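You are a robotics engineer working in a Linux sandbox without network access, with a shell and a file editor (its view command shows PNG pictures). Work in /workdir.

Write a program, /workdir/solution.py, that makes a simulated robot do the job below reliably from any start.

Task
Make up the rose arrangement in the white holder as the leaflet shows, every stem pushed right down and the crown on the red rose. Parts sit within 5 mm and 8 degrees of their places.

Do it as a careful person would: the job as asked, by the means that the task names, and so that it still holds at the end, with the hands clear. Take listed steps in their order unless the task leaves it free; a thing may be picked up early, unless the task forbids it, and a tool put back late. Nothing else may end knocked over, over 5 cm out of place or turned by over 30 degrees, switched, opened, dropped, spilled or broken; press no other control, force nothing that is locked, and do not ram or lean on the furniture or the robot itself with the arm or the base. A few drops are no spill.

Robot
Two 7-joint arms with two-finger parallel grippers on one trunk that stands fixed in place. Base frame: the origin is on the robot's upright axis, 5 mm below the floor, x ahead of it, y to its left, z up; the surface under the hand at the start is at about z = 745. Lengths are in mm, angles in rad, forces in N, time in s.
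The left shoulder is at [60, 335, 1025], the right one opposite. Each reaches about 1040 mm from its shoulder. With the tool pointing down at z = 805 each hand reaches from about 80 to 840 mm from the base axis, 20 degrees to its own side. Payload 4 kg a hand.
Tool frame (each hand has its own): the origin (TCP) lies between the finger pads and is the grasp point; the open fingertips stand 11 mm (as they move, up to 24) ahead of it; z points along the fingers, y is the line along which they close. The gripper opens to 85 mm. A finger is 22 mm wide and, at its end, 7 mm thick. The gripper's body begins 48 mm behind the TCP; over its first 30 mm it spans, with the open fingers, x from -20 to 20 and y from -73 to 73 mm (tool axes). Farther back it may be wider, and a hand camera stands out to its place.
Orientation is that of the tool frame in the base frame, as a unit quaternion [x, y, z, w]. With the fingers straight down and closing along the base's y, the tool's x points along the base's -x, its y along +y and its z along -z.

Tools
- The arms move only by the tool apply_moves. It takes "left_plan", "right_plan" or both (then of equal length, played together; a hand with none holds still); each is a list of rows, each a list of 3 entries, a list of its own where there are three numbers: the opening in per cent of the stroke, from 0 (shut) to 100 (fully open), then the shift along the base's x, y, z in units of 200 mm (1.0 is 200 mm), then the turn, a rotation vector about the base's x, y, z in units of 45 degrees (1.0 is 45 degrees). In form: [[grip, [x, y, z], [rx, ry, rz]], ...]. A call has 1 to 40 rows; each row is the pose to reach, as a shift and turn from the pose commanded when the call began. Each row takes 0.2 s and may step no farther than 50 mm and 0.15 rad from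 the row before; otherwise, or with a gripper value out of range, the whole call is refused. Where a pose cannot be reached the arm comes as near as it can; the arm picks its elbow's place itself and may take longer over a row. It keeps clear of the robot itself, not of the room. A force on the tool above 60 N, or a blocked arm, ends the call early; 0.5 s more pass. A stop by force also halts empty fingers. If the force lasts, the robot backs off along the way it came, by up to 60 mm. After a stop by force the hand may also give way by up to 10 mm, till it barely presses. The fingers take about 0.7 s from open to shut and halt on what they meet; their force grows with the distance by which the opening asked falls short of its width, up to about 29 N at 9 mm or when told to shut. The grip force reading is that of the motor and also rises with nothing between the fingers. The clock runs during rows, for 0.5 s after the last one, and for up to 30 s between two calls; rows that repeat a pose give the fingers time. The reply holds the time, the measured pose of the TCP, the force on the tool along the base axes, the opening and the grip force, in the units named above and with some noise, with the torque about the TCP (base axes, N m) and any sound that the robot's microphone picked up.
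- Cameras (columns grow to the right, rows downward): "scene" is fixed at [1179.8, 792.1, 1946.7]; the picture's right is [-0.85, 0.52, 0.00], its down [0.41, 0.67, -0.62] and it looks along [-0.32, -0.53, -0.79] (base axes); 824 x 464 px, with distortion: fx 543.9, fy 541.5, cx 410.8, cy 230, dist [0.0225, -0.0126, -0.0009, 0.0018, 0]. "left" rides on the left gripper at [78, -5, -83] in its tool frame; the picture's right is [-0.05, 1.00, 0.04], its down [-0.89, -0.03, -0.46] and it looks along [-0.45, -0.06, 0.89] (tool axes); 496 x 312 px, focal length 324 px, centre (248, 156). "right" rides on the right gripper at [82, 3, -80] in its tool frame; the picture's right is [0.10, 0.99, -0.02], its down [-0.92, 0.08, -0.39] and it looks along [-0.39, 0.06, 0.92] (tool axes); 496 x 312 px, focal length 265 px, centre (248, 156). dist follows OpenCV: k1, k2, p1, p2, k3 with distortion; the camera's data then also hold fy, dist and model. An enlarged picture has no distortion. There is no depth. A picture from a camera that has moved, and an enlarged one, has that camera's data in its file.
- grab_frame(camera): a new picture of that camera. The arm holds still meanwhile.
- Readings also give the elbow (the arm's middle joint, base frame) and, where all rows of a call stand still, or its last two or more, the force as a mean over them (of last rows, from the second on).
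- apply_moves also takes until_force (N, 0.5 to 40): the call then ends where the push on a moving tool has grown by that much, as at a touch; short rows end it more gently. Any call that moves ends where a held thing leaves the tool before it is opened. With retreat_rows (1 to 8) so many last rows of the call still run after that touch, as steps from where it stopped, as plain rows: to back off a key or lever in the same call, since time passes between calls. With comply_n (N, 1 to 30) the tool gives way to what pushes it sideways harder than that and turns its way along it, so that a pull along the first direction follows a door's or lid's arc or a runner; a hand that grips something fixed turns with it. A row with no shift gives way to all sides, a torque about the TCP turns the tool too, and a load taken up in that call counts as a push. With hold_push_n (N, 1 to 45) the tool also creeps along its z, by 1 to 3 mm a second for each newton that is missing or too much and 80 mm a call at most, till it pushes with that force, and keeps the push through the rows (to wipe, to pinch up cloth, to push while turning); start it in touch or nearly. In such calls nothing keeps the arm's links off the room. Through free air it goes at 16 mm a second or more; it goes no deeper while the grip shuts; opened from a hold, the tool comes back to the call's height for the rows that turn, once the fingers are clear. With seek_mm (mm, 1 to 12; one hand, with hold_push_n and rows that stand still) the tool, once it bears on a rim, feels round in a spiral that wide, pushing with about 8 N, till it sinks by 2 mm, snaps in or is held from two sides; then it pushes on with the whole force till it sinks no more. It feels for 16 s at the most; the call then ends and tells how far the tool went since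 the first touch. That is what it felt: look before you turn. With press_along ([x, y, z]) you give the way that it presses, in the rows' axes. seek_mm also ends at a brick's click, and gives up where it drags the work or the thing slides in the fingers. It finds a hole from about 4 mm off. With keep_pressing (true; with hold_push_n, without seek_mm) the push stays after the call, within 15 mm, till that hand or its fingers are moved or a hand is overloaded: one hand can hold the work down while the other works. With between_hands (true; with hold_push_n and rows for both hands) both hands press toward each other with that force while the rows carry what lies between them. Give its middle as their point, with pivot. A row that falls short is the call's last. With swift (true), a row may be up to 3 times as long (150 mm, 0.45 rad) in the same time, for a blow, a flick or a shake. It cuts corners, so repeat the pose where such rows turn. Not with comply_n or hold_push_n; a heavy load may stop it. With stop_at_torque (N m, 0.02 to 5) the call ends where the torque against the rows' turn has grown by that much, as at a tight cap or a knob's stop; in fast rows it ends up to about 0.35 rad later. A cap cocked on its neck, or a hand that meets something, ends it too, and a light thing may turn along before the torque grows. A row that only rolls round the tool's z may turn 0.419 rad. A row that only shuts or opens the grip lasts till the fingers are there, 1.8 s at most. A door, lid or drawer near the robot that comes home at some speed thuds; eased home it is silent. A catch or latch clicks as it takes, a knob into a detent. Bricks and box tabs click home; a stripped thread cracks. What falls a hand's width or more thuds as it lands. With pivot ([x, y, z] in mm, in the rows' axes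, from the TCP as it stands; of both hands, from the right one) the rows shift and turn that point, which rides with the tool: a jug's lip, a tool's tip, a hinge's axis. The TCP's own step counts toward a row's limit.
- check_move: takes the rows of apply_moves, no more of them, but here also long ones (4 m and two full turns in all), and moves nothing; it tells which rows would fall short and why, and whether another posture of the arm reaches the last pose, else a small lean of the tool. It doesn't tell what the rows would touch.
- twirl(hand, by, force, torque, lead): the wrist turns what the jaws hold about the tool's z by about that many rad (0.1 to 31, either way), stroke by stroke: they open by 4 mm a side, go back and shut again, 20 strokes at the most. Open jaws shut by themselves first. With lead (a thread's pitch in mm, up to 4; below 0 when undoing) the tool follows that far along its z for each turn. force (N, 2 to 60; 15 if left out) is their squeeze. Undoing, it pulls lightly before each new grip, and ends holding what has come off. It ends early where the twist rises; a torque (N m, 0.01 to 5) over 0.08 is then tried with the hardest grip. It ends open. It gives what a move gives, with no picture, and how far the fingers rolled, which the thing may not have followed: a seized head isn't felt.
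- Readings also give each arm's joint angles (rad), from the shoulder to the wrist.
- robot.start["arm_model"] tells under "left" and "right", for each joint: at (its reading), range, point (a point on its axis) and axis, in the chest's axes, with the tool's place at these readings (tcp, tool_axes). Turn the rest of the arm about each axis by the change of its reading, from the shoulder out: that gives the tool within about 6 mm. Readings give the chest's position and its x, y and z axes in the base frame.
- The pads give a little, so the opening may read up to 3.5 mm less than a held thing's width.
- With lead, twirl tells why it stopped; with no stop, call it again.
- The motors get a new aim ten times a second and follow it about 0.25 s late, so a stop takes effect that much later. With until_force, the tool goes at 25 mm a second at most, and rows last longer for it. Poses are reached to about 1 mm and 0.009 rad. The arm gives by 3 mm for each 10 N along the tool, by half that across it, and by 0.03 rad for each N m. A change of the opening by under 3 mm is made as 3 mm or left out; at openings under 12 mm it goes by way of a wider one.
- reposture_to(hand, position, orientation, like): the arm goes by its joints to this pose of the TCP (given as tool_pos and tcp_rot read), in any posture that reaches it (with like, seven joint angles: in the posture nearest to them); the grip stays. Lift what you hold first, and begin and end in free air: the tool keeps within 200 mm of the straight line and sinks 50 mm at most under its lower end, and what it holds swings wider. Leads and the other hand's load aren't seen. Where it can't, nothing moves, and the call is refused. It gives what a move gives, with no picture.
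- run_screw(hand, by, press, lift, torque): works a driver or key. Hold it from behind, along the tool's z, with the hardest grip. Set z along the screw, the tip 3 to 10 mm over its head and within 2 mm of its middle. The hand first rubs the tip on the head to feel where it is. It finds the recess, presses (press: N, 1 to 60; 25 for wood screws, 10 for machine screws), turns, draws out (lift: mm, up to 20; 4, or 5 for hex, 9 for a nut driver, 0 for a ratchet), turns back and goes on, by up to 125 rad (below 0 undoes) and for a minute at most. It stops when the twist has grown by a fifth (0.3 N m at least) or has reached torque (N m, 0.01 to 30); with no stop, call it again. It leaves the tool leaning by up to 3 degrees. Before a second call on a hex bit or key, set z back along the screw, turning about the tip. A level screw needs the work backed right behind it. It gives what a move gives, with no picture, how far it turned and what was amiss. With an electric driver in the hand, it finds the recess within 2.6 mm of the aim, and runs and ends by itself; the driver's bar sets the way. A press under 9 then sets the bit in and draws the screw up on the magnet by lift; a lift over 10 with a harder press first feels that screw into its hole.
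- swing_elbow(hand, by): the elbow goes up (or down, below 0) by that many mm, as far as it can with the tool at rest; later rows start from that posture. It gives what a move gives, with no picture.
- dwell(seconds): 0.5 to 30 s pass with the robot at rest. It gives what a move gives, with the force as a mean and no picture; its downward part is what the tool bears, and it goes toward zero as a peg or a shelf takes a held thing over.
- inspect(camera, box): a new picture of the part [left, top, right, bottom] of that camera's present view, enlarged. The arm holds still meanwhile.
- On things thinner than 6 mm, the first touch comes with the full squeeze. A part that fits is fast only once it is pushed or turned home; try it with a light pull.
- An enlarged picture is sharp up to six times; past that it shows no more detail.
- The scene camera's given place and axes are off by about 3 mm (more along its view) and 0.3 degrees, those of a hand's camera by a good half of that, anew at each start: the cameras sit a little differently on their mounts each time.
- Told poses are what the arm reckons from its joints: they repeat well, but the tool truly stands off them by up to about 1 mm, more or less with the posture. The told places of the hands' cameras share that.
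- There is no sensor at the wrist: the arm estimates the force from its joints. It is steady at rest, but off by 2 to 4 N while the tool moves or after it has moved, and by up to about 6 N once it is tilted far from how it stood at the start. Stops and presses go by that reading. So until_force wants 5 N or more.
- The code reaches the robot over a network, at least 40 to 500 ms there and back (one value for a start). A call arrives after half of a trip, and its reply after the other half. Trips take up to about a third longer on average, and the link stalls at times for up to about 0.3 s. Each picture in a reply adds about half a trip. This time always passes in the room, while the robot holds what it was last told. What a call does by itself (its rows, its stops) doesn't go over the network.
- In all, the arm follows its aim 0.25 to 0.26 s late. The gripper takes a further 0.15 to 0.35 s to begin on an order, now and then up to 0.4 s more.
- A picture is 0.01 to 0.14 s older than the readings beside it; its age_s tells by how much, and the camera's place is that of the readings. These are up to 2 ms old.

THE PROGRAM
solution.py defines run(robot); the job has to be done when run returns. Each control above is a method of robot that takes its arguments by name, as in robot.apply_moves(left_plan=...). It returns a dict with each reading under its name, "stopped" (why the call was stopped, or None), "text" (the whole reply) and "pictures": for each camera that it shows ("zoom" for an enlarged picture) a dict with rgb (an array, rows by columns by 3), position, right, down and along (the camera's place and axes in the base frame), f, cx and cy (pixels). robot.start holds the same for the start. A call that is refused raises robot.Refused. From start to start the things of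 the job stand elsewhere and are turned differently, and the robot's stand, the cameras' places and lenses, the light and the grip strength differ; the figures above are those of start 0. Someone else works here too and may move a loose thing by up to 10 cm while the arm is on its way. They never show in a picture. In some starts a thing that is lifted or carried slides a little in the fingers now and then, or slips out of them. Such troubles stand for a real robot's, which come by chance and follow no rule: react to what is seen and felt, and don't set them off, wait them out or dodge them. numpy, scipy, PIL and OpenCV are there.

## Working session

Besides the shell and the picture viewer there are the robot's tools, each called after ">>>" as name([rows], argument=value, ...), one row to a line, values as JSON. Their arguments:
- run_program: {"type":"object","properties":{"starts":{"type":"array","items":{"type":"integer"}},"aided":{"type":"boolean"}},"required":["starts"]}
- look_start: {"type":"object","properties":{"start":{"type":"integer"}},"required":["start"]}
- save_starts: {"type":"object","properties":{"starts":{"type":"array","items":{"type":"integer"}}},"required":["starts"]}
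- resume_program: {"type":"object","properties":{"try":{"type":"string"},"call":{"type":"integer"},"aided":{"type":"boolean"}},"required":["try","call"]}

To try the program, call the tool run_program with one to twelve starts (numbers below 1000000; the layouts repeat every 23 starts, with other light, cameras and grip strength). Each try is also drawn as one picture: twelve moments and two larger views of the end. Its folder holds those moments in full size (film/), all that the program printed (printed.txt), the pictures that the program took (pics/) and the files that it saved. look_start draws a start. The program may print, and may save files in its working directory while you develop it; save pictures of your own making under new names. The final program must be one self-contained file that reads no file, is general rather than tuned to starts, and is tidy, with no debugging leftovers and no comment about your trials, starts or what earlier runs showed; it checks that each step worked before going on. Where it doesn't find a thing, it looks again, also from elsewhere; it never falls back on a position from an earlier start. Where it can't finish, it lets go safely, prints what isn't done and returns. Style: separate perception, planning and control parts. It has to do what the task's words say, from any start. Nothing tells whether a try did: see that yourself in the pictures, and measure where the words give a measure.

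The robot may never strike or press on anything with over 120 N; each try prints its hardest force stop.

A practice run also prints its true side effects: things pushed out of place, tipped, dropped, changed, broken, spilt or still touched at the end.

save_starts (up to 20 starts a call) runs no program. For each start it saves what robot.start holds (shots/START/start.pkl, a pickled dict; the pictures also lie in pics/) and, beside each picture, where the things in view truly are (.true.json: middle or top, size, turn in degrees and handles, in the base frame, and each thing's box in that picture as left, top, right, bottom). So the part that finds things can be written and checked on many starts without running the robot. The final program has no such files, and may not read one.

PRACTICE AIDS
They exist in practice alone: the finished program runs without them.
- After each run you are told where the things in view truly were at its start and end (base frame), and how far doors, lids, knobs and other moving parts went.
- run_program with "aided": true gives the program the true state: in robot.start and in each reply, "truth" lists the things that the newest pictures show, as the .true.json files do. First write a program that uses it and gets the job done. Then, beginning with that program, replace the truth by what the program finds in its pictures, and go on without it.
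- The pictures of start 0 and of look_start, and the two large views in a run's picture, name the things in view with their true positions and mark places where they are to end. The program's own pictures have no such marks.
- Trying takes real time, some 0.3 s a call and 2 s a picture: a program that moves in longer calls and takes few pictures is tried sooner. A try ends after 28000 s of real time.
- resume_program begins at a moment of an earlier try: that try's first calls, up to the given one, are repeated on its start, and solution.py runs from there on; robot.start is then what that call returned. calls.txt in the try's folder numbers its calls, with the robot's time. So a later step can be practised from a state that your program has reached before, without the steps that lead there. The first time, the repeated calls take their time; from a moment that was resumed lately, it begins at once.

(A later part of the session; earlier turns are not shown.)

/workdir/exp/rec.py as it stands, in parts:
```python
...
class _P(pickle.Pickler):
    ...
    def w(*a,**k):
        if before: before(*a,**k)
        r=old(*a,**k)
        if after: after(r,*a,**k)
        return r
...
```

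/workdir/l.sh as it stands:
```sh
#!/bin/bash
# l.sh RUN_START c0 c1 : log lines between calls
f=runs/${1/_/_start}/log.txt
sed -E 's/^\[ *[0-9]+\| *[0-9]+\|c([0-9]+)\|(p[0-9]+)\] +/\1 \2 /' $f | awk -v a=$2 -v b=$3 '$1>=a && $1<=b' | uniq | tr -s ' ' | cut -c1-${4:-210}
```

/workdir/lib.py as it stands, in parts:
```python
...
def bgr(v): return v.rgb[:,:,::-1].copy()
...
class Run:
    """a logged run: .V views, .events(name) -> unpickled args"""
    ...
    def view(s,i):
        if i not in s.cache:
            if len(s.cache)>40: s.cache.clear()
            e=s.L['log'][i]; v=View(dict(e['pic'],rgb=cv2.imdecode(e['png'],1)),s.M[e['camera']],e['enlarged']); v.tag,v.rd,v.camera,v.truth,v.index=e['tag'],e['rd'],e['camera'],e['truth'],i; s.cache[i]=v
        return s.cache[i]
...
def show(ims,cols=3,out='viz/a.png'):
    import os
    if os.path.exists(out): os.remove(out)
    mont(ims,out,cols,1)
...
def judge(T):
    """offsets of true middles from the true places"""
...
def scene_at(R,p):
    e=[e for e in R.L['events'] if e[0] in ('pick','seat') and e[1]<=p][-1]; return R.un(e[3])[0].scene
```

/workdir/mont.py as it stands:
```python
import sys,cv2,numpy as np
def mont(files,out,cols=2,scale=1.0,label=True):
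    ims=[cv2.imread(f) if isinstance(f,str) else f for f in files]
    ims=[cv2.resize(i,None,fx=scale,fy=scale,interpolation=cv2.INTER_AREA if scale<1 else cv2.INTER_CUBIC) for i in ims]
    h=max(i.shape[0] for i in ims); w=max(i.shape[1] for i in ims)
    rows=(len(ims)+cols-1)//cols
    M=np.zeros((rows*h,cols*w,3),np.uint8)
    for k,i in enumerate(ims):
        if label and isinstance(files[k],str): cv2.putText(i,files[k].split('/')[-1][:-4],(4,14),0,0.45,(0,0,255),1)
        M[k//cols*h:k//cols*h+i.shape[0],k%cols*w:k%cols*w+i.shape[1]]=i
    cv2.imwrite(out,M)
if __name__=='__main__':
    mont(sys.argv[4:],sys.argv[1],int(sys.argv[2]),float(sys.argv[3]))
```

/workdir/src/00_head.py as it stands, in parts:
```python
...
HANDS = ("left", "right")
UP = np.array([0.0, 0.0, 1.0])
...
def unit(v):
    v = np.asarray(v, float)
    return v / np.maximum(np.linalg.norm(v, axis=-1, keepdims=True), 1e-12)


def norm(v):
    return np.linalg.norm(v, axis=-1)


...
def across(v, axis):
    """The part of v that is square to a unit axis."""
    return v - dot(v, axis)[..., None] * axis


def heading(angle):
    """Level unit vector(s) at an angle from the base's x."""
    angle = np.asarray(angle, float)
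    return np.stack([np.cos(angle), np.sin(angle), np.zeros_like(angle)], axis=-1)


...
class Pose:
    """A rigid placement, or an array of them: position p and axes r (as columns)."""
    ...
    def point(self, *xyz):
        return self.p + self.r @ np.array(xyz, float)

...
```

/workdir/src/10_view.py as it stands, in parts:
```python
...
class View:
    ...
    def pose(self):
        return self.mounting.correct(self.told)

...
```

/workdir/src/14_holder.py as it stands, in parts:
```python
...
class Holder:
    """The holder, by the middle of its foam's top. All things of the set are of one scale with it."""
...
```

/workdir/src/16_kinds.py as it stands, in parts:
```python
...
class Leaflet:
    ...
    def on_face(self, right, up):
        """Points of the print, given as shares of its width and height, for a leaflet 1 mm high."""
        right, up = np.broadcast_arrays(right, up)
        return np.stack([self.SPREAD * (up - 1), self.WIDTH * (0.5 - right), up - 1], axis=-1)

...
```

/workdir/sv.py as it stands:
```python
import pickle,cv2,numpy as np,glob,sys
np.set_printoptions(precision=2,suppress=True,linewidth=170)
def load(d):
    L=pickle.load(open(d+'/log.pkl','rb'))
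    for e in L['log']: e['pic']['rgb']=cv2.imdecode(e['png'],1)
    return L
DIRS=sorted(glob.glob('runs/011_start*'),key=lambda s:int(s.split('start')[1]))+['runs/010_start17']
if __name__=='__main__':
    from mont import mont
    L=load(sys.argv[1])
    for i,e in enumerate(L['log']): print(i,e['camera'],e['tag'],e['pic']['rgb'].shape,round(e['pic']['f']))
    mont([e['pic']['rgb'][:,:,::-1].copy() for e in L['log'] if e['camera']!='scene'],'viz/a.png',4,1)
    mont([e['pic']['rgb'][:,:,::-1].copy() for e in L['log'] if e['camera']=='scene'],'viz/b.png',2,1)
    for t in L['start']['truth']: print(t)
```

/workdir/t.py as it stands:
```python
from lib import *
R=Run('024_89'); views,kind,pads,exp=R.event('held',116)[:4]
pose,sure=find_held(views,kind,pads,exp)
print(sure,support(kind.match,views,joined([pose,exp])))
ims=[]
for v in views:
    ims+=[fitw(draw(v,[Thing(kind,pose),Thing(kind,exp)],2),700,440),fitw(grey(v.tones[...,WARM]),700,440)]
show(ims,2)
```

View /workdir/viz/a.png

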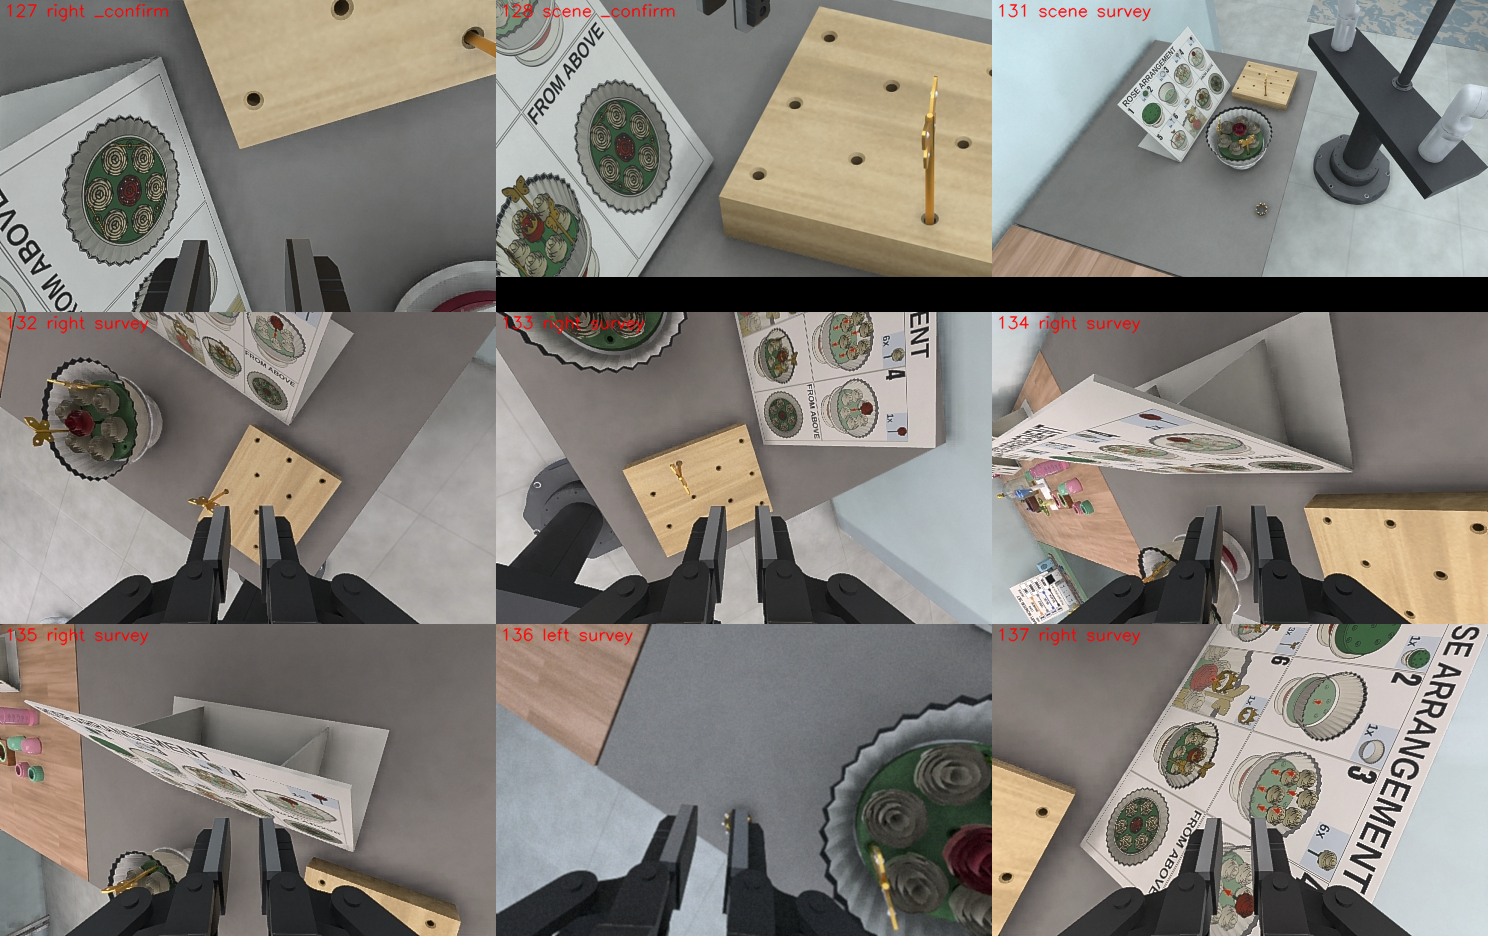

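```bash
cd /workdir && sed -i "s/R.event('held',116)/R.event('find_held',116)/; s/700,440/560,350/g" t.py && python3 t.py && grep -h " held " runs/02[0-4]_start*/log.txt | wc -l && python3 - <<'E'
import glob,re,numpy as np
rows=[]
for f in sorted(glob.glob('runs/02[0-4]_start*/log.txt')):
    kind=None
    for l in open(f):
        m=re.search(r'PICK \w+ (\w\w\w)',l)
        if m: kind=m[1]
        m=re.search(r'\|p(\d+)\] +held (\d) (\w+) (\S+) tip moved \[(.*?)\] swung (\S+) ERR \[(.*?)\] tilt (\S+)/(\S+)',l)
        if m and m[3]=='True':
            mv=np.linalg.norm(np.array(m[5].split(),float)); er=np.linalg.norm(np.array(m[7].split(),float))
            rows.append((kind,mv,er,float(m[6]),f[5:17],m[1],m[2],m[4],m[8],m[9]))
for k in ('cre','red','but','cro','fri'):
    r=[x for x in rows if x[0]==k]
    if r: print(k,len(r),'moved pct',np.percentile([x[1] for x in r],[50,80,90,95,100]).round(1))
for x in rows:
    if x[1]>9 and x[6]=='2' or x[2]>6: print(x[0],'%.1f %.1f %.1f'%x[1:4],*x[4:])
E
```

```text
False [[0.66 0.15]
 [0.38 0.36]]
844
cre 204 moved pct [2.1 3.2 3.8 4.4 7.3]
red 37 moved pct [2.3 3.8 4.4 5.2 5.9]
but 131 moved pct [ 2.5  3.9  4.8  7.  25.4]
but 7.6 6.5 3.5 020_start64/ 118 3 1.4/0.1 3.5 2
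but 13.6 0.8 1.2 020_start65/ 131 2 0.8/0.2 0.9 1
but 5.8 18.7 2.4 020_start65/ 140 2 1.6/0.4 2.3 2
but 2.1 6.1 3.5 020_start66/ 172 2 1.2/0.3 3.6 3
but 14.3 3.2 0.2 021_start76/ 106 2 0.8/0.5 0.2 1
but 3.9 20.2 1.4 021_start80/ 117 2 1.5/0.2 1.5 2
but 25.4 12.3 10.5 024_start89/ 116 2 1.6/0.1 10.6 1
but 10.1 4.3 4.7 024_start97/ 85 2 1.0/0.1 4.7 4
```

View /workdir/viz/a.png

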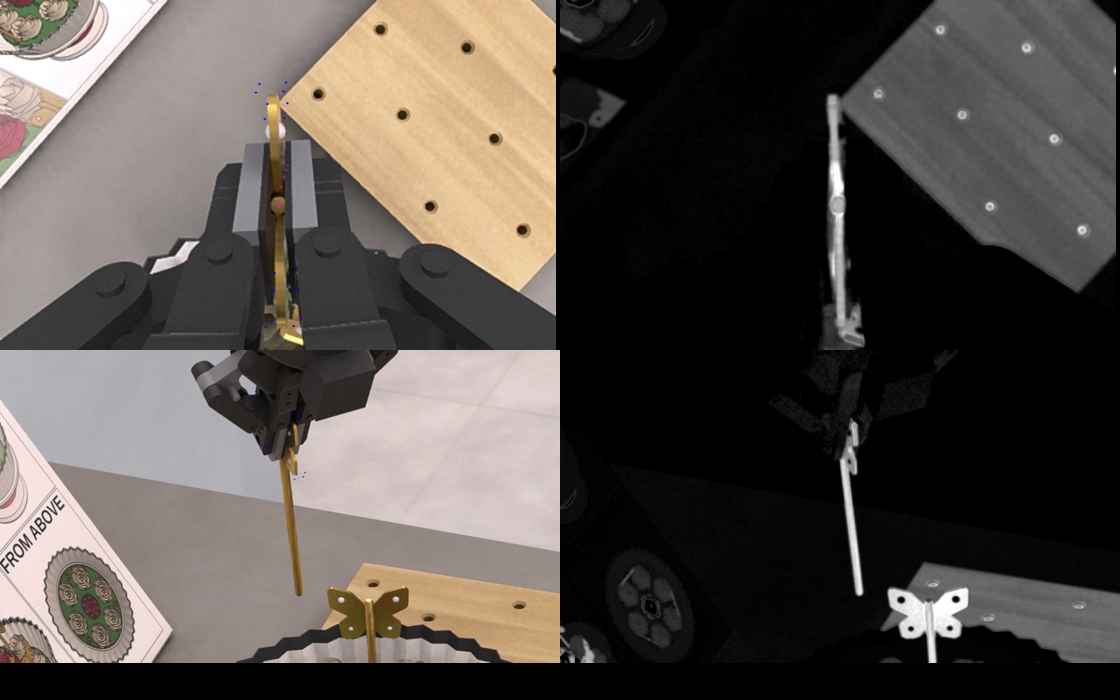

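```bash
cd /workdir && cat ih.py; python3 ih.py 024_89 480 501 butterfly | head -20; grep -E "p(139|140|141|142)\]" runs/020_start65/log.txt | cut -c1-200 | head -8;  grep -E "p(115|117|119)\]" runs/021_start80/log.txt | cut -c1-200 | head
```

```text
"""ih.py RUN c0 c1 name: true centre of the nearest such thing in the tool frame"""
from lib import *
R=Run(sys.argv[1])
for c in R.L['calls']:
    if not int(sys.argv[2])<=c['c']<=int(sys.argv[3]) or not c['truth']: continue
    C=[t for t in c['truth'] if sys.argv[4] in t['name']]
    if not C: continue
    best=min(((norm(np.array(t['centre'])-c['rd'][h+'_tool_pos']),h,i) for i,t in enumerate(C) for h in HANDS if h+'_tool_pos' in c['rd']),default=None)
    if not best: continue
    _,h,i=best; t=C[i]
    P=Pose(c['rd'][h+'_tool_pos'],Rotation.from_quat(c['rd'][h+'_tcp_rot']).as_matrix())
    print(c['c'],'/'.join([x for x in c['by'] if x not in('through','_swing')][:2]),h,'tool',np.round(P.p,1),'z',np.round(P.z,2),'local',np.round(P.local(np.array(t['centre'])),1),'t',t['tilt'],'w',c['rd'][h+'_width'],'F',c['rd'][h+'_ft_force'])
480 push/_reach_for left tool [ 601.7 -101.6  865.9] z [-0.25 -0.37 -0.9 ] local [-23.1   1.3  55.6] t 5 w 23.3 F [0.9, -1.5, -1.6]
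481 grip/_grasp left tool [ 601.9 -101.4  865.6] z [-0.25 -0.37 -0.9 ] local [-22.7   1.4  55.4] t 6 w 5.3 F [0.8, -1.4, -1.7]
482 line/take left tool [600.8 -91.1 865.8] z [-0.23 -0.45 -0.86] local [-26.    0.6  54.1] t 1 w 5.3 F [-0.8, -4.4, -1.8]
483 line/take left tool [600.2 -90.7 921.4] z [-0.23 -0.44 -0.87] local [-26.3   1.3  54.5] t 1 w 5.3 F [1.4, -2.2, -3.1]
484 line/travel left tool [600.3 -90.8 944.4] z [-0.23 -0.44 -0.87] local [-25.6   1.   54.9] t 1 w 5.3 F [0.7, -0.4, -3.2]
485 travel/_travel left tool [ 671.7  -40.7 1011.9] z [ 0.14 -0.48 -0.87] local [-25.9  -0.3  54.2] t 1 w 5.3 F [-0.3, -1.8, -0.6]
488 line/travel left tool [ 671.4  -40.5 1023.6] z [ 0.14 -0.48 -0.87] local [-25.5  -0.4  54.1] t 1 w 5.3 F [0.0, -2.3, -0.6]
489 travel/_travel left tool [ 634.5 -164.5 1122.4] z [ 0.05 -0.88 -0.48] local [-26.4   2.3  43.7] t 32 w 5.3 F [0.9, -1.2, -1.8]
490 travel/_travel left tool [ 712.9  113.  1027.2] z [ 0.14 -0.63 -0.76] local [-30.7  -2.   48.9] t 10 w 5.3 F [2.3, -0.4, -0.6]
492 push/travel left tool [714.3 114.3 982.1] z [ 0.15 -0.63 -0.76] local [-27.1  -2.7  45.3] t 28 w 5.3 F [2.7, -0.5, 4.4]
493 line/push left tool [715.2 114.7 984.6] z [ 0.14 -0.63 -0.76] local [-28.3  -1.2  45. ] t 21 w 5.3 F [1.7, 0.1, 1.7]
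496 line/_insert left tool [712.4 114.1 964.9] z [ 0.12 -0.63 -0.76] local [-20.4  14.1  49.3] t 27 w 4.8 F [0.1, -2.0, 1.7]
497 line/_insert left tool [712.9 114.1 966.2] z [ 0.14 -0.62 -0.77] local [-20.2  14.2  49.6] t 26 w 4.8 F [-0.6, -1.3, 0.2]
499 push/_insert left tool [712.6 113.6 920.2] z [ 0.12 -0.64 -0.76] local [-10.1  31.2  31. ] t 73 w 4.8 F [-1.4, -1.9, 6.0]
500 line/push left tool [712.1 113.8 921.4] z [ 0.12 -0.64 -0.76] local [-10.6  30.7  32.2] t 71 w 4.8 F [-1.0, -1.4, 4.1]
501 grip/let_go left tool [711.7 113.9 921.4] z [ 0.12 -0.64 -0.76] local [-15.1  29.5  44.1] t 48 w 17.3 F [-1.6, 0.0, -0.9]
[1038|1066|c590|p140]   held 2 True 1.6/0.4 tip moved [ 2.  -1.6  5.2] swung 2.4 ERR [ 0.4  0.4 18.7] tilt 2.3/2 yaw -0
[1038|1066|c590|p140]   seat ((np.float64(-72.43146683473424), np.float64(101.29908042828772), np.float64(6.0884421397312805)), 0)
[1049|1076|c598|p140]   stop stopped in row 14 (right hand): the force on the tool changed by as much as was asked; the commanded pose now lies on the row's line, as far along as the tool got
[1051|1078|c599|p140]   shut 3.2
[1051|1078|c599|p140]   push left 23.3 F [-0.6 -3.6  1.6] w 3.2
[ 671| 921|c476|p115]   again but^(586,-349,872 t2|81/78) 0.60 moved [ 0.2 -0.1 -1. ] ERR [-1.5 -1.  -0.3] tilt 2.3/4 yaw 1
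[ 674| 928|c480|p115]   shut 5.3
[ 677| 931|c482|p115]   seat (9, 0.4)
[ 684| 935|c486|p117]   held 2 True 1.5/0.2 tip moved [-1.8  0.4  3.4] swung 1.4 ERR [ 0.1 -0.8 20.2] tilt 1.5/2 yaw 0
[ 684| 935|c486|p117]   seat (9, 0.4)
[ 692| 943|c492|p119]   holder True [ 676.2 -109.2  849.7] -41.5 ([677.0, -109.0], -41.0)
[ 699| 951|c496|p119]   stop stopped in row 20 (right hand): the force on the tool changed by as much as was asked; the commanded pose now lies on the row's line, as far along as the tool got
[ 701| 952|c497|p119]   shut 2.9
[ 701| 952|c497|p119]   push left 19.8 F [ 2.5 -1.8  0. ] w 2.9
```

```bash
cd /workdir && ./l.sh 024_90 345 380 200 | head -8; python3 ih.py 024_90 352 359 cream | head -8; ./l.sh 024_96 398 450 200 | head -14; python3 ih.py 024_96 402 412 butterfly | head -10; ./l.sh 023_91 82 96 200 | head -6; python3 ih.py 023_91 89 96 cream | head; cat src/46_viewpoints.py | sed -n 1,45p
```

```text
352 p84 again cre(611,-112,763 t89|75/71) 0.60 moved [-0. 0.1 -0.1] ERR [ 0.1 0.6 -0.3] tilt 89.2/90
356 p84 shut 5.7
357 p84 STOP stopped in row 8 (left hand): the held thing left the tool; the commanded pose is now the measured one []
357 p84 ! Trouble the cream rose has slipped out of the left hand
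357 p84 Setback: the cream rose has slipped out of the left hand.
362 p86 holder True [739.7 -81.4 844. ] -28.8 ([740.0, -82.0], -149.0)
380 p93 stock True 7 lea(949,-360,1015 t0|50/48) blo(537,-236,740 t0|81/79) but^(580,-318,867 t3|72/69) cre(598,-89,764 t72|70/68) cro(634,75,750 t0|71/65) red^(457,-246,840 t3|68/66) but^(642,-297,86
380 p93 PICK left cre(598,-89,764 t72|70/68) cost 15.2 lean 89 w21 direct False
353 line/_reach_for left tool [573.5 -57.1 814.8] z [ 0.27 -0.44 -0.86] local [-12.2  -0.5  67.6] t 90 w 11.5 F [-1.2, -1.1, 0.5]
355 push/_reach_for left tool [585.6 -74.5 779. ] z [ 0.26 -0.44 -0.86] local [-12.5  -1.4  25.9] t 90 w 11.1 F [1.2, 0.1, 3.1]
356 grip/_grasp left tool [584.5 -75.3 779.1] z [ 0.26 -0.44 -0.86] local [-12.5  -0.   26. ] t 90 w 5.7 F [0.3, -1.4, 1.1]
357 line/take left tool [584.2 -55.5 830. ] z [ 0.26 -0.44 -0.86] local [25.8 -5.4 70.1] t 72 w 0.0 F [-0.8, -2.9, 0.5]
358 line/travel left tool [581.9 -52.4 841.1] z [ 0.26 -0.44 -0.86] local [28.  -4.8 81.6] t 72 w 0.0 F [-0.5, -3.2, 1.3]
359 travel/_travel left tool [ 548.8 -126.   888.3] z [ 0.1  -0.47 -0.87] local [109.1 -30.4  92.6] t 72 w 0.0 F [1.0, -1.0, 0.5]
401 p100 holder True [417.5 485.8 835.3] 6.7 ([418.0, 486.0], 127.0)
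401 p100 CHECK butterfly 9 True but^(478,460,907 t0|84/45) None flaws -0.4 1.9 1.1 ERR [-0.2 -0.7 0.4] tilt 0.9/1 yaw 0 | seat ERR [-1.3 -0.7 0.8] tilt 0.0/1 yaw -0
401 p100 PICK left but^(486,75,856 t3|54/46) cost 0.2 lean 9 w23 direct True
404 p101 again but^(486,75,856 t3|80/80) 0.81 moved [-0.2 0. -0.1] ERR [-1.2 -1.3 0.1] tilt 4.0/4 yaw -0
408 p101 shut 5.0
410 p101 STOP stopped in row 7 (left hand): the held thing left the tool; the commanded pose is now the measured one []
410 p101 ! Trouble the butterfly has slipped out of the left hand
410 p101 Setback: the butterfly has slipped out of the left hand.
413 p103 holder True [417.5 485.8 835.3] 6.7 ([418.0, 486.0], 127.0)
432 p110 stock True 7 lea(807,537,1017 t0|75/63) blo(407,150,736 t0|73/65) but^(501,208,855 t4|80/66) but^(484,70,855 t4|79/59) cro(273,644,747 t0|67/62)
432 p110 PICK left but^(501,208,855 t4|80/66) cost 0.2 lean 10 w23 direct True
436 p111 again but^(502,208,855 t3|80/67) 0.53 moved [ 0.4 0.2 -0.4] ERR [-0.4 0.4 -0.4] tilt 3.9/4 yaw -1
440 p111 shut 5.0
442 p111 seat (8, 0.6)
402 grip/_reach_for left tool [ 454.7  433.9 1060.1] z [ 0.14  0.28 -0.95] local [-12.3  29.3 201.8] t 1 w 22.7 F [0.4, 0.3, -1.7]
403 travel/_travel left tool [483.8  89.2 926.7] z [ 0.04 -0.2  -0.98] local [ 10.5   1.  119.3] t 4 w 22.7 F [2.9, 0.8, -1.1]
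405 line/_reach_for left tool [486.2  86.3 910.2] z [ 0.03 -0.2  -0.98] local [  9.2  -0.  102.5] t 4 w 22.7 F [1.3, 0.1, -1.1]
407 push/_reach_for left tool [485.8  77.4 868. ] z [ 0.03 -0.2  -0.98] local [10.1  1.7 59.4] t 4 w 22.7 F [2.1, 1.6, -0.6]
408 grip/_grasp left tool [485.9  77.4 868.3] z [ 0.03 -0.2  -0.98] local [10.1  1.5 59.7] t 5 w 5.0 F [2.1, 1.6, -0.5]
409 line/take left tool [494.5  74.6 868.4] z [-0.02 -0.18 -0.98] local [ 9.1  0.3 58.7] t 1 w 5.0 F [0.7, 0.8, 0.5]
410 line/take left tool [494.1  73.7 923.4] z [-0.02 -0.17 -0.99] local [ 16.5  -3.8 113.2] t 6 w 0.0 F [2.5, 1.3, -0.7]
411 travel/_travel left tool [ 420.7  423.7 1023.1] z [ 0.05  0.49 -0.87] local [  0.1  68.9 163.9] t 1 w 0.0 F [0.8, 1.5, -2.5]
88 p30 again cre(452,-150,768 t92|70/68) 0.69 moved [-0.4 0.1 0.1] ERR [ 1.7 1.5 -1.1] tilt 92.4/90
92 p30 shut 43.6
93 p30 seat (2, 12)
94 p30 STOP stopped in row 2 (right hand): the held thing left the tool; the commanded pose is now the measured one []
95 p30 ! Trouble the cream rose has slipped out of the right hand
95 p30 Setback: the cream rose has slipped out of the right hand.
89 line/_reach_for right tool [ 483.1 -143.4  811. ] z [-0.59 -0.14 -0.8 ] local [18.7 -0.8 65.8] t 90 w 56.8 F [2.1, -1.4, 0.5]
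91 push/_reach_for right tool [ 458.6 -149.6  776.2] z [-0.59 -0.14 -0.8 ] local [19.8 -0.6 22.8] t 90 w 56.8 F [1.4, 0.3, 0.5]
92 grip/_grasp right tool [ 458.4 -149.1  776.5] z [-0.59 -0.14 -0.8 ] local [20.1  0.1 23.4] t 90 w 43.6 F [1.0, -2.3, -1.0]
93 line/take right tool [ 458.5 -149.2  836.2] z [-0.59 -0.14 -0.8 ] local [20.4  0.2 23.2] t 90 w 43.6 F [1.3, -0.5, -0.6]
94 line/travel right tool [ 458.4 -149.1  860. ] z [-0.58 -0.14 -0.8 ] local [-101.3    0.6   24.1] t 115 w 31.6 F [1.1, -0.8, 0.4]
95 grip/_unhindered right tool [ 458.5 -149.1  860. ] z [-0.59 -0.14 -0.8 ] local [-101.2    0.7   23.9] t 115 w 0.0 F [1.2, -0.8, 0.4]
96 travel/_travel right tool [512.1  -3.1 896.9] z [-0.22 -0.17 -0.96] local [-26.7 118.6  70.9] t 4 w 0.0 F [1.7, -1.0, -2.6]


# ---------------------------------------------------------------- Planning: where to look from

def sight_is_free(eyes, targets, solids, spare=12.0):
    """Whether nothing stands between eyes and targets, leaving out the last bit before the target."""
    steps = spare + (norm(eyes - targets)[..., None] - spare) * np.linspace(0, 1, 40) ** 2
    points = np.asarray(targets)[..., None, :] + steps[..., None] * unit(eyes - targets)[..., None, :]
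    return distance_to(solids, points).min(axis=-1) > 2


def backdrop_is_free(eyes, targets, solids):
    return sight_is_free(targets + 500 * unit(targets - eyes), targets, solids)


def eyes_around(target, distances, elevations):
    """Camera places on shells round a target."""
    azimuth, elevation, distance = np.meshgrid(circle(24), np.radians(elevations), distances)
    ways = heading(azimuth) * np.cos(elevation)[..., None] + np.sin(elevation)[..., None] * UP
    return np.unique((target + distance[..., None] * ways).reshape(-1, 3).round(1), axis=0)


def viewpoints(kinematics, joints, mount, balls, target, eyes, eye_cost, solids, floor, roll=0.0):
    """Tool poses and postures that aim a hand's camera at the target from one of the eyes, best first."""
    eye_cost = np.where(norm(eyes - kinematics.shoulder) < 900, eye_cost, np.inf)
    usable = cheapest(eye_cost, 200)
    if not len(usable):
        return []
    rolls = turn(np.outer(circle(18), UP)) @ turn([-0.12, 0, 0])
    axes = axes_from(target - eyes[usable])[:, None] @ rolls
    tools = Pose(np.repeat(eyes[usable], len(rolls), axis=0), axes.reshape(-1, 3, 3)) @ mount.inverse()
    options, cost = kinematics.postures(tools)
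    cost += 0.15 * norm(options - joints) + (1.0 if roll else 0.04) * (options[..., 6] - roll) ** 2
    order = cheapest(cost.min(axis=1) + np.repeat(eye_cost[usable], len(rolls)), 700)
    postures = options[order, cost[order].argmin(axis=1)]
    if len(order):
        clear = kinematics.gap(postures, balls, solids, floor) > 28
        order, postures = order[clear], postures[clear]
    return [(tools[order[k]], postures[k]) for k in (0, 5, 20, 80, 200) if k < len(order)]


def side_views(target, eye, blockers, backdrop):
    """Eyes round an upright target and their costs, low where they see it well and a quarter turn from another eye."""
    eyes = eyes_around(target, [290, 370, 460], [20, 35, 50])
    cost = 4 * np.cos(bearing(eyes - target) - bearing(eye - target)) ** 2 + norm(eyes - target) / 200
```

```bash
cd /workdir && cat > bt.py <<'E'
"""per run: true AABB offsets of seated butterflies at each CHECK"""
from lib import *
import glob,re
for d in sorted(glob.glob('runs/%s_start*'%sys.argv[1])):
    R=Run(d); out=[]
    for l in open(d+'/log.txt'):
        m=re.search(r'\|p(\d+)\] +CHECK (butterfly|crown) (\w+) True.*?\) (\w+) flaws (\S+) (\S+)',l)
        if m:
            T=R.L['log'][int(m[1])-1]['truth']; j=re.findall(r'but(\d+\.\d)/(\d+)',judge(T)) if T else []
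            s='%s:%s%s(%s)'%(m[3][:2],m[6],'' if m[4]=='None' else m[4][0].upper(),' '.join(str(round(float(a))) for a,b in j))
            out.append(s)
    print(d[14:],' '.join(out))
E
python3 bt.py 023 | cut -c1-420; python3 bt.py 024 | cut -c1-420; cat far_holder.txt | cut -c1-200 | tail -n +5
```

```text
78 9:5.7(5) 7:1.1(5 1)
79 8:6.2(7) 7:5.8(6 8) 9:2.4(1 6 8) 7:6.8L(1 6 8) 8:6.7L(1 6 8) 9:2.7(1 6 8) 8:8.5L(1 6 8) 8:7.8L(1 6 8) 7:6.6L(1 6 8) 7:6.4L(1 6 8) 8:6.0(1 6 3) 7:6.2(1 6 3) 7:6.1(1 6 3) 7:5.8(1 6 3) 8:1.2(1 6 3) 9:0.7(1 6 3) cr:2.1(1 6 3)
81 8:2.0(2) 7:1.8(2 2) 9:3.6H(1 2 2) 9:2.2(1 2 2) 7:0.2(1 2 2) 8:1.5(1 2 2) 9:1.9(1 2 2) cr:2.0(6 1 1)
82 7:6.6L(6) 7:5.3(6) 9:1.2(3 6) 8:1.3(1 2 6) 7:5.9(1 2 6) 8:2.0(1 2 6) 9:1.4(1 2 6) cr:1.5(1 2 6)
83 7:1.9(1) 8:3.9(4 2) 9:2.4(4 4 2) 7:1.1(4 4 2) 8:5.1(4 4 2) 9:3.6(4 4 2) cr:2.8(4 6 2)
84 8:3.3(2) 7:3.1(1 5) 9:8.8L(1 6 5) 9:4.7(1 6 5) 7:3.4(1 6 5) 8:1.1(1 6 5) 9:4.1(1 6 5) cr:4.7L(1 6 5) cr:5.1L(1 6 5) cr:2.3(1 6 5)
85 8:4.7(5) 9:7.3L(3 5) 9:3.3(3 5) 7:0.6(3 0 5) 7:1.6(3 0 5) 8:5.7(3 0 5) 9:3.8(3 0 5) cr:3.1(3 0 5)
86 9:5.5(4) 8:3.2(1 4) 7:3.1(2 1 4) 7:3.3(2 1 4) 8:2.8(2 1 4) 9:3.9(2 1 4) cr:5.5L(1 1 4) cr:5.6L(1 1 4) cr:3.2(1 1 4)
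90 
91 9:1.5(3) 7:5.6(1 5) 8:2.2(2 1 6) 7:5.0(2 1 6) 8:2.0(2 1 6) 9:2.7(2 1 6) cr:4.4L(2 1 6) cr:4.7L(2 1 6) cr:5.0L(2 1 6) cr:3.6(2 1 6)
100 8:7.5L(6) 8:7.8L(6) 8:6.8L(6) 8:6.7L(6) 8:4.6(4) 9:4.7(5 7) 7:0.3(5 7 2) 7:1.3(5 7 2) 8:6.3L(5 7 2) 9:5.0(5 7 2) 8:6.2L(5 7 2) 8:7.3L(5 7 2) 8:1.3(5 2 1) 7:1.8(5 2 1) 8:1.0(5 2 1) 9:6.7L(5 2 1) 9:4.9H(5 2 1) 9:5.7(5 2 1) cr:3.3(5 1 1)
78 7:4.1(6) 9:2.4(6 1) 8:6.5L(6 7 1) 8:5.5(6 7 1) 7:3.9(6 7 1) 8:4.5(6 7 1) 9:1.8(6 7 1) cr:6.3L(6 7 1) cr:6.4L(6 7 1) cr:6.5L(6 7 1) cr:6.2L(6 7 1) cr:1.1(7 7 4)
87 8:3.1(2) 7:1.3(2 2) 9:3.4(2 1 2) 7:0.3(2 1 2) 8:1.0(2 1 2) 9:3.5(2 1 2) cr:3.1(2 1 2)
88 9:4.9(4) 7:7.4L(4 7) 7:7.4L(4 7) 7:5.4(4 4) 8:9.6H(4 4 4) 8:3.0(4 4 4) 7:6.2L(4 4 4) 8:1.1(4 4 4) 9:6.8L(4 4 4) 9:6.6L(4 4 4) 9:6.2(4 4 4) 7:5.9(4 4 4) cr:0.6(4 4 4)
89 8:1.3(2) 7:0.5(1 2)
90 8:0.8(1) 9:0.9(1 1) 7:1.0(1 1 1) 7:1.8(1 1 1) 8:0.6(1 1 1) 9:1.9(1 1 1) cr:4.0(1 1 1)
96 9:6.4L(6) 9:6.3L(6) 9:1.9(1) 7:0.7(1 1) 8:0.7(1 1 2) 7:0.8(1 1 2) 8:0.6(1 1 2) 9:1.2(1 1 2) cr:3.1(1 0 2)
97 8:4.6(4) 7:0.7(4 2) 9:5.9(4 3 2) 7:2.1(4 3 2) 8:4.5(4 3 2) 9:5.0(4 3 2) cr:3.1(4 3 1)
98 7:0.4(2) 8:2.9(2 3) 9:0.4(2 3 3) 7:1.9(2 3 3) 8:3.0(2 3 3) 9:1.8(2 3 3) cr:0.8(2 3 2)
99 9:0.9(2) 8:4.8(3 2) 7:0.8(2 0 2) 7:0.4(2 0 2) 8:3.5(2 0 2) 9:1.1(2 0 2) cr:1.0T(2 0 2) cr:2.9(2 0 2)
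ok 36
```

```bash
cd /workdir && cat src/60_arm.py | sed -n 25,118p; cat > br.py <<'E'
"""butterfly releases: true top offset from the hole axis (along wings, across) before/after opening/after retreat"""
from lib import *
import glob
for d in sorted(glob.glob('runs/%s_start*'%sys.argv[1])):
    R=Run(d); C=[c for c in R.L['calls'] if c['truth']]
    for i,c in enumerate(C):
        if not('let_go' in c['by'] and 'grip' in c['by'] and '_release' in c['by']): continue
        ho=[t for t in c['truth'] if 'holder' in t['name']]
        if not ho: continue
        ho=ho[0]; H=Holder(np.array([*ho['centre'][:2],ho['foot_top_z'][1]],float)); H.scale=ho['size'][0]/180; H.yaw=np.radians(ho['yaw'])
        h=min([h for h in HANDS if h+'_tool_pos' in c['rd']],key=lambda h:norm(c['rd'][h+'_tool_pos']-H.top))
        if not 8<c['rd'][h+'_width']<19 or norm((c['rd'][h+'_tool_pos']-H.top)[:2])>95: continue
        P=Pose(c['rd'][h+'_tool_pos'],Rotation.from_quat(c['rd'][h+'_tcp_rot']).as_matrix()); y=unit(across(P.y,UP)); x=np.cross(y,-UP); out=[]
        hole=min(H.holes[7:],key=lambda q:norm((q-P.point(0,0,12))[:2]))
        for k in (i-1,i,i+1,i+4):
            B=[t for t in C[k]['truth'] if 'butterfly' in t['name']]
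            if B: t=min(B,key=lambda t:norm((t['centre']-hole)[:2])); e=t['centre']-hole; out.append('%4.1f %4.1f t%d'%(e@x,e@y,t['tilt']))
        print(d[14:],c['c'],'lean %d'%np.degrees(np.arcsin(P.x[2])),'z %.0f'%(P.p[2]-H.top[2]),' | '.join(out))
E
python3 br.py '02[34]' | head -70
```

```text
        return np.array(self.readings[f"{self.hand}_{name}"], float)

    pose = property(lambda self: Pose(self._read("tool_pos") + self.mounting.drift, Rotation.from_quat(self._read("tcp_rot")).as_matrix()))
    joints = property(lambda self: self._read("joint angles"))
    width = property(lambda self: float(self._read("width")))
    balls = property(lambda self: np.vstack([hand_balls(self.width)] + ([self.load.balls()] if self.load else [])))
    part = property(lambda self: self.pose @ self.load.hold.inverse())

    def _note(self, reply):
        """Takes in a reply; gives why the call was stopped, if it was."""
        self.readings.update({key: value for key, value in reply.items() if key != "pictures"})
        if self.load and self.width < 0.8:
            name, self.load = self.load.kind.name, None
            raise Trouble(f"the {name} has slipped out of the {self.hand} hand")
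        return reply["stopped"]

    def _rows(self, goal, step, least=1):
        """Rows that lead straight to a pose in steps that the robot takes."""
        shift, twist = goal.p - self.pose.p, turn_between(self.pose.r, goal.r)
        count = int(np.clip(np.ceil(max(norm(shift) / step, norm(twist) / self.ROW_TURN)), least, self.MOST_ROWS))
        return {f"{self.hand}_plan": [[self.opening / 0.85, (share * shift / 200).tolist(), (share * twist / (np.pi / 4)).tolist()]
                                      for share in np.arange(1, count + 1) / count]}

    def _move(self, **order):
        try:
            return self._note(self.robot.apply_moves(**order))
        except self.robot.Refused as refusal:
            raise NoWay(f"the {self.hand} arm's move was refused: {refusal}") from None

    def _in_reach(self, rows):
        with suppress(self.robot.Refused):
            return "fall short" not in self.robot.check_move(**rows)["text"]

    def grip(self, opening):
        self.opening = float(np.clip(opening, 0, 85))
        self.load = None if opening else self.load
        self._move(**self._rows(self.pose, 1, 3))

    def let_go(self, opening):
        self.grip(opening)
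        self.line(self.pose.shifted(-APPROACH * self.pose.z), 8)

    def push(self, goal, step, force):
        """Goes straight towards a pose till it meets that force, and doesn't stay pressing; gives how far short it is."""
        rows = self._rows(goal, step)
        if not self._in_reach(rows):
            raise NoWay(f"a pose is out of the {self.hand} arm's reach")
        stopped = self._move(**rows, until_force=force)
        short = goal.p - self.pose.p
        if stopped and self.load:
            self.grip(0)
        elif not stopped and norm(short) > 2:
            self.line(self.pose.shifted(-0.85 * short), 2)
        return norm(short)

    def line(self, goal, step=20.0):
        """Goes straight through free air, as near to a pose as the arm can."""
        if norm(goal.p - self.pose.p) > 0.3 or norm(turn_between(self.pose.r, goal.r)) > 0.006:
            self._unhindered(self._move(**self._rows(goal, step)))

    def _unhindered(self, stopped):
        if stopped:
            if self.load:
                self.grip(0)
            raise Trouble(f"the {self.hand} arm was stopped on its way: {stopped}")

    def _swing(self, posture, goal=None, halvings=2):
        """Goes by the joints to a posture; in halves, if the robot won't go in one."""
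        pose = goal or self.kinematics.forward(posture)[0]
        try:
            self._unhindered(self._note(self.robot.reposture_to(
                hand=self.hand, position=(pose.p - self.mounting.drift).tolist(),
                orientation=Rotation.from_matrix(pose.r).as_quat().tolist(), like=posture.tolist())))
        except self.robot.Refused as refusal:
            if not halvings:
                raise NoWay(f"the {self.hand} arm can't change its posture: {refusal}") from None
            self._swing((self.joints + posture) / 2, None, halvings - 1)
            self._swing(posture, goal, halvings - 1)

    def travel(self, goal, posture, solids, floor):
        """Draws back into the open, goes round the solids and comes in to a pose, in about the given posture."""
        router = Router(self.kinematics, self.balls, solids, floor)
        self.line(router.open_air(self.pose, self.joints)[0])
        over, posture = router.open_air(goal, posture)
        stops = router.route(self.joints, posture) if router.gaps(posture[None]) > 5 else None
        if stops is None:
            raise NoWay(f"there is no clear way for the {self.hand} arm")
        for stop in stops[:-1]:
            self._swing(stop)
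        self._swing(posture, over)
        if norm(self.pose.p - over.p) > 6 or norm(turn_between(self.pose.r, over.r)) > 0.05:
            raise NoWay(f"the {self.hand} arm fell short on its way")
        if norm(goal.p - over.p) > 1 and self.push(goal, 5, 10) > 4:
            raise Trouble(f"the {self.hand} hand met something on its way")
78 484 lean -29 z 86 -0.7 -0.4 t0 |  1.6  4.0 t2 |  0.7  4.5 t3 |  0.7  4.5 t3
78 517 lean -29 z 88  0.3  0.1 t0 |  1.3  0.2 t0 |  1.3  0.2 t0 |  1.3  0.2 t0
79 392 lean -10 z 88  1.2 -0.4 t0 | -0.4 -5.6 t3 | -3.2 -5.9 t3 | -3.2 -5.9 t3
79 425 lean -10 z 87  0.4  0.1 t0 | -2.1 -4.2 t3 | -4.0 -5.0 t3 | -4.0 -5.0 t3
79 454 lean -14 z 89  1.4 -1.1 t1 |  0.6  0.1 t1 |  0.6  0.1 t1 |  0.6  0.1 t1
79 548 lean -9 z 92  2.5  1.1 t2 |  2.5  1.1 t2 |  2.5  1.1 t2 |  2.5  1.1 t2
81 444 lean -9 z 82  0.2  0.9 t0 |  0.4 -2.1 t1 |  0.4 -2.1 t1 |  0.4 -2.1 t1
81 474 lean -10 z 84 -0.3  0.5 t0 | -1.2  1.0 t0 | -1.2  1.0 t0 | -1.2  1.0 t0
81 509 lean -9 z 83  1.6 -1.4 t2 |  1.4  0.8 t0 |  1.4  0.8 t0 |  1.4  0.8 t0
82 361 lean -11 z 83  5.3  1.6 t3 |  5.3  1.6 t3 |  5.3  1.6 t3 |  5.3  1.6 t3
82 394 lean -9 z 83  0.6  1.8 t1 |  1.5  2.2 t1 |  1.5  2.2 t1 |  1.5  2.2 t1
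82 423 lean -10 z 85  1.2 -0.3 t1 | -0.8  0.0 t1 | -0.8  0.0 t1 | -0.8  0.0 t1
83 419 lean -10 z 87  1.9 -0.5 t1 |  1.2  0.2 t0 |  1.2  0.2 t0 |  1.2  0.2 t0
83 449 lean -7 z 85 -0.2 -0.6 t0 |  2.3 -3.1 t2 |  2.3 -3.1 t2 |  2.3 -3.1 t2
83 478 lean -9 z 87  1.4  0.3 t0 |  2.3 -2.6 t1 |  2.3 -2.6 t1 |  2.3 -2.6 t1
84 380 lean -9 z 89  1.0  0.2 t0 |  1.7  0.9 t1 |  1.7  0.9 t1 |  1.7  0.9 t1
84 410 lean -10 z 89  0.8 -0.3 t0 |  0.6  4.8 t2 |  0.6  4.8 t2 |  0.6  4.8 t2
84 445 lean -29 z 88 -2.5  0.6 t1 | -4.5  4.3 t3 | -4.5  4.3 t3 | -4.5  4.3 t3
85 369 lean -10 z 86 -0.6 -0.4 t0 | -0.4 -5.4 t2 | -0.4 -5.4 t2 | -0.4 -5.4 t2
85 399 lean -9 z 87  0.3  0.6 t0 |  1.4  2.6 t2 |  1.4  2.6 t2 |  1.4  2.6 t2
85 432 lean -10 z 86  0.2  0.1 t0 |  0.2  0.1 t0 |  0.2  0.1 t0 |  0.2  0.1 t0
86 367 lean -37 z 88 -1.2 -0.7 t0 |  1.8  3.4 t2 |  1.8  3.4 t2 |  1.8  3.4 t2
86 406 lean 74 z 85 -0.3 -0.6 t1 |  0.7 -0.3 t1 |  0.7 -0.3 t1 |  0.7 -0.3 t1
86 482 lean -10 z 91 -0.1  0.1 t0 | -1.6 -1.5 t1 | -1.6 -1.5 t1 | -1.6 -1.5 t1
91 471 lean -29 z 84  1.1 -1.1 t1 | -0.7 -2.4 t1 | -0.7 -2.4 t1 | -0.7 -2.4 t1
91 516 lean 39 z 81 -0.6  1.1 t1 | -1.7 -5.2 t3 | -0.3 -5.3 t3 | -0.3 -5.3 t3
91 548 lean -19 z 84  2.0 -0.3 t1 |  2.4  0.6 t1 |  2.4  0.6 t1 |  2.4  0.6 t1
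100 538 lean -10 z 92 -1.3 -0.1 t0 | -0.3  3.4 t2 |  6.0  2.2 t4 |  6.0  2.2 t4
100 570 lean -9 z 90 -1.3 -0.1 t0 | -0.2  4.8 t2 |  4.0  4.5 t3 |  4.0  4.5 t3
100 603 lean -9 z 91  0.2  1.2 t0 |  2.8 -4.5 t3 |  3.6 -2.4 t2 |  3.6 -2.4 t2
100 633 lean -9 z 91 -0.6  0.4 t1 |  3.3 -4.0 t2 |  3.3 -4.0 t2 |  3.3 -4.0 t2
100 662 lean -11 z 93  0.0  0.3 t0 |  0.4 -1.7 t0 |  0.4 -1.7 t0 |  0.4 -1.7 t0
100 746 lean -9 z 93  0.2 -0.2 t0 | -0.7 -2.3 t1 | -0.7 -2.3 t1 | -0.7 -2.3 t1
78 440 lean -30 z 88 -4.0  1.8 t2 | -5.1  2.7 t3 | -5.1  2.7 t3 | -5.1  2.7 t3
78 475 lean -39 z 87  0.5 -0.4 t0 | -0.4  0.0 t0 | -0.4  0.0 t0 | -0.4  0.0 t0
78 547 lean -10 z 93  1.4  2.3 t2 |  6.4  2.2 t4 |  6.4  2.2 t4 |  6.4  2.2 t4
87 436 lean -9 z 90  1.3  0.5 t0 | -0.1  2.2 t1 | -0.1  2.2 t1 | -0.1  2.2 t1
87 466 lean -10 z 89  0.2  0.5 t0 |  1.6  0.3 t0 |  1.6  0.3 t0 |  1.6  0.3 t0
87 550 lean -50 z 85 -0.1 -0.6 t0 | -1.3  0.3 t0 | -1.3  0.3 t0 | -1.3  0.3 t0
88 402 lean -29 z 88  1.1  0.2 t1 | -1.1 -3.3 t2 | -1.1 -3.3 t2 | -1.1 -3.3 t2
88 439 lean -28 z 90 -0.2  0.6 t0 | -0.3 -4.5 t3 |  6.4 -2.2 t4 |  6.4 -2.2 t4
88 475 lean -9 z 88 -1.2  0.4 t0 |  0.8 -4.3 t2 |  0.8 -4.3 t2 |  0.8 -4.3 t2
88 525 lean 19 z 98 -3.6 -1.1 t2 | -3.6 -1.1 t2 | -3.6 -1.1 t2 | -3.6 -1.1 t2
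89 387 lean -12 z 94 -0.2 -0.9 t0 |  0.8 -1.1 t1 | -1.2 -0.7 t0 | -1.2 -0.7 t0
89 418 lean -30 z 88 -0.2  0.5 t0 | -1.0  1.1 t1 | -1.0  1.1 t1 | -1.0  1.1 t1
89 501 lean 40 z 88 -4.8 27.4 t71 | -0.7 27.5 t48 | -23.1 29.7 t68 | -23.1 29.7 t68
90 510 lean -11 z 92 -0.2 -0.2 t0 | -1.2  0.8 t0 | -1.2  0.8 t0 | -1.2  0.8 t0
90 544 lean -20 z 91  0.7  1.0 t0 |  0.7  1.0 t1 |  0.7  1.0 t1 |  0.7  1.0 t1
90 579 lean -43 z 90  0.2  0.3 t0 | -0.7  0.7 t0 | -0.7  0.7 t0 | -0.7  0.7 t0
96 367 lean -10 z 85 -2.2 -0.3 t0 |  0.7  3.9 t2 |  5.8  0.7 t4 |  5.8  0.7 t4
96 397 lean -9 z 86 -1.3 -0.7 t0 |  0.4  0.8 t1 |  0.4  0.8 t1 |  0.4  0.8 t1
96 462 lean -9 z 84  0.3 -0.7 t0 |  0.3 -0.7 t0 |  0.3 -0.7 t0 |  0.3 -0.7 t0
96 497 lean -8 z 86 -1.5  1.0 t0 | -1.5  1.0 t0 | -1.5  1.0 t0 | -1.5  1.0 t0
97 351 lean -5 z 82  0.0  0.5 t0 | -0.4 -3.9 t2 | -0.4 -3.9 t2 | -0.4 -3.9 t2
97 382 lean -11 z 82  0.4 -0.8 t0 |  0.4  1.5 t1 |  0.4  1.5 t1 |  0.4  1.5 t1
97 413 lean -9 z 81 -0.3  0.8 t0 | -1.2  2.8 t2 | -1.2  2.8 t2 | -1.2  2.8 t2
98 372 lean -10 z 87  2.2  0.9 t2 |  1.7  0.0 t1 |  1.7  0.0 t1 |  1.7  0.0 t1
98 402 lean -19 z 86  0.7 -1.1 t2 |  0.7 -3.1 t2 |  0.7 -3.1 t2 |  0.7 -3.1 t2
98 436 lean -19 z 86  0.6 -0.1 t0 |  1.9  1.8 t1 |  1.9  1.8 t1 |  1.9  1.8 t1
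99 447 lean -28 z 88  0.2 -0.9 t0 |  0.9 -1.7 t1 |  0.9 -1.7 t1 |  0.9 -1.7 t1
99 479 lean -29 z 88  1.9  0.9 t1 |  2.7  2.1 t1 |  2.7  2.1 t1 |  2.7  2.1 t1
99 550 lean 10 z 87  1.2  0.8 t1 | -0.0  0.2 t0 | -0.0  0.2 t0 | -0.0  0.2 t0
```

```bash
cd /workdir && python3 - <<'E'
s=open('br.py').read()
s=s.replace("out.append('%4.1f %4.1f t%d'%(e@x,e@y,t['tilt']))","X=heading(np.radians(t['yaw'])); out.append((e@X,e@np.cross(UP,X),t['tilt']))")
s=s[:s.index("        print(d[14:]")]+"        if len(out)==4 and out[3][2]<10: A.append(out)\n"
s=s.replace("import glob","import glob\nA=[]")
s+='''A=np.array(A); print(len(A)); print('before',A[:,0].mean(0).round(2),A[:,0].std(0).round(2)); print('after',A[:,3].mean(0).round(2),A[:,3].std(0).round(2))
print(np.sort(A[:,3,1]).round(1)); print(np.sort(norm(A[:,3,:2])).round(1))
'''
open('br2.py','w').write(s)
E
python3 br2.py '02[134]' | head -30
cat > t.py <<'E'
from lib import *
import glob
best=[]
for d in sorted(glob.glob('runs/02[34]_start*')):
    R=Run(d); S=scene_at(R,40); lf=S.leaflet; h=lf.pose.p[2]-S.table; q=lf.pose.point(*(h*lf.kind.on_face(0.138,0.25))); n=unit(-lf.pose.x+0.56*UP)
    for i,e in enumerate(R.L['log']):
        p=e['pic']; w=q-p['position']; z=w@np.array(p['along']); u,v=p['cx']+p['f']*(w@np.array(p['right']))/z,p['cy']+p['f']*(w@np.array(p['down']))/z
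        W,Hh=(824,464) if e['camera']=='scene' else (496,312)
        if z>0 and 60<u<W-60 and 60<v<Hh-60: best.append((p['f']/z*max(0,-unit(w)@n),d,i,u,v))
best.sort(reverse=True); ims=[];seen=set()
for s,d,i,u,v in best:
    if d in seen: continue
    seen.add(d); im=cv2.copyMakeBorder(bgr(Run(d).view(i)),300,300,300,300,0); r=int(62*s); u,v=int(u)+300,int(v)+300
    ims.append(cv2.resize(im[v-r:v+r,u-r:u+r],(440,440),interpolation=cv2.INTER_CUBIC)); print(round(s,2),d,i)
    if len(ims)==6: break
show(ims)
E
python3 t.py
```

```text
91
before [-0.01 -0.19  0.51] [1.29 0.78 0.73]
after [-0.09 -0.49  1.36] [2.26 2.36 1.15]
[-5.9 -5.4 -5.  -4.9 -4.5 -4.5 -4.1 -3.7 -3.7 -3.6 -3.4 -3.1 -2.8 -2.6 -2.5 -2.5 -2.4 -2.4 -2.3 -2.2 -2.2 -2.2 -2.1 -2.1 -2.  -1.8 -1.8 -1.7 -1.7 -1.6 -1.5 -1.4 -1.2
 -1.2 -1.1 -1.1 -1.  -1.  -1.  -0.9 -0.9 -0.7 -0.7 -0.7 -0.7 -0.4 -0.3 -0.2 -0.2 -0.1 -0.1 -0.  -0.   0.   0.   0.1  0.1  0.1  0.1  0.2  0.3  0.3  0.4  0.4  0.5  0.6
  0.7  0.8  0.8  0.8  0.8  0.8  1.1  1.4  1.7  1.7  1.9  1.9  2.1  2.2  2.2  2.2  2.8  3.1  3.3  3.9  4.3  4.4  4.6  4.8  5.3]
[0.1 0.2 0.2 0.3 0.4 0.4 0.5 0.6 0.6 0.7 0.8 0.8 0.8 0.8 0.8 0.9 0.9 1.  1.  1.  1.2 1.2 1.3 1.3 1.3 1.4 1.4 1.5 1.5 1.5 1.5 1.6 1.6 1.7 1.7 1.7 1.8 1.9 1.9 1.9 2.1 2.2
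 2.2 2.3 2.3 2.4 2.4 2.4 2.4 2.5 2.5 2.6 2.6 2.6 2.8 2.8 2.9 3.1 3.2 3.3 3.4 3.5 3.5 3.7 3.7 3.8 3.9 3.9 4.  4.3 4.4 4.4 4.4 4.5 4.7 4.8 5.  5.2 5.3 5.4 5.5 5.8 5.8 5.9
 6.  6.3 6.4 6.4 6.7 6.8 6.8]
2.56 runs/024_start90 147
2.49 runs/023_start81 58
2.41 runs/024_start100 111
2.13 runs/024_start98 59
2.02 runs/023_start85 37
1.88 runs/024_start99 96
```

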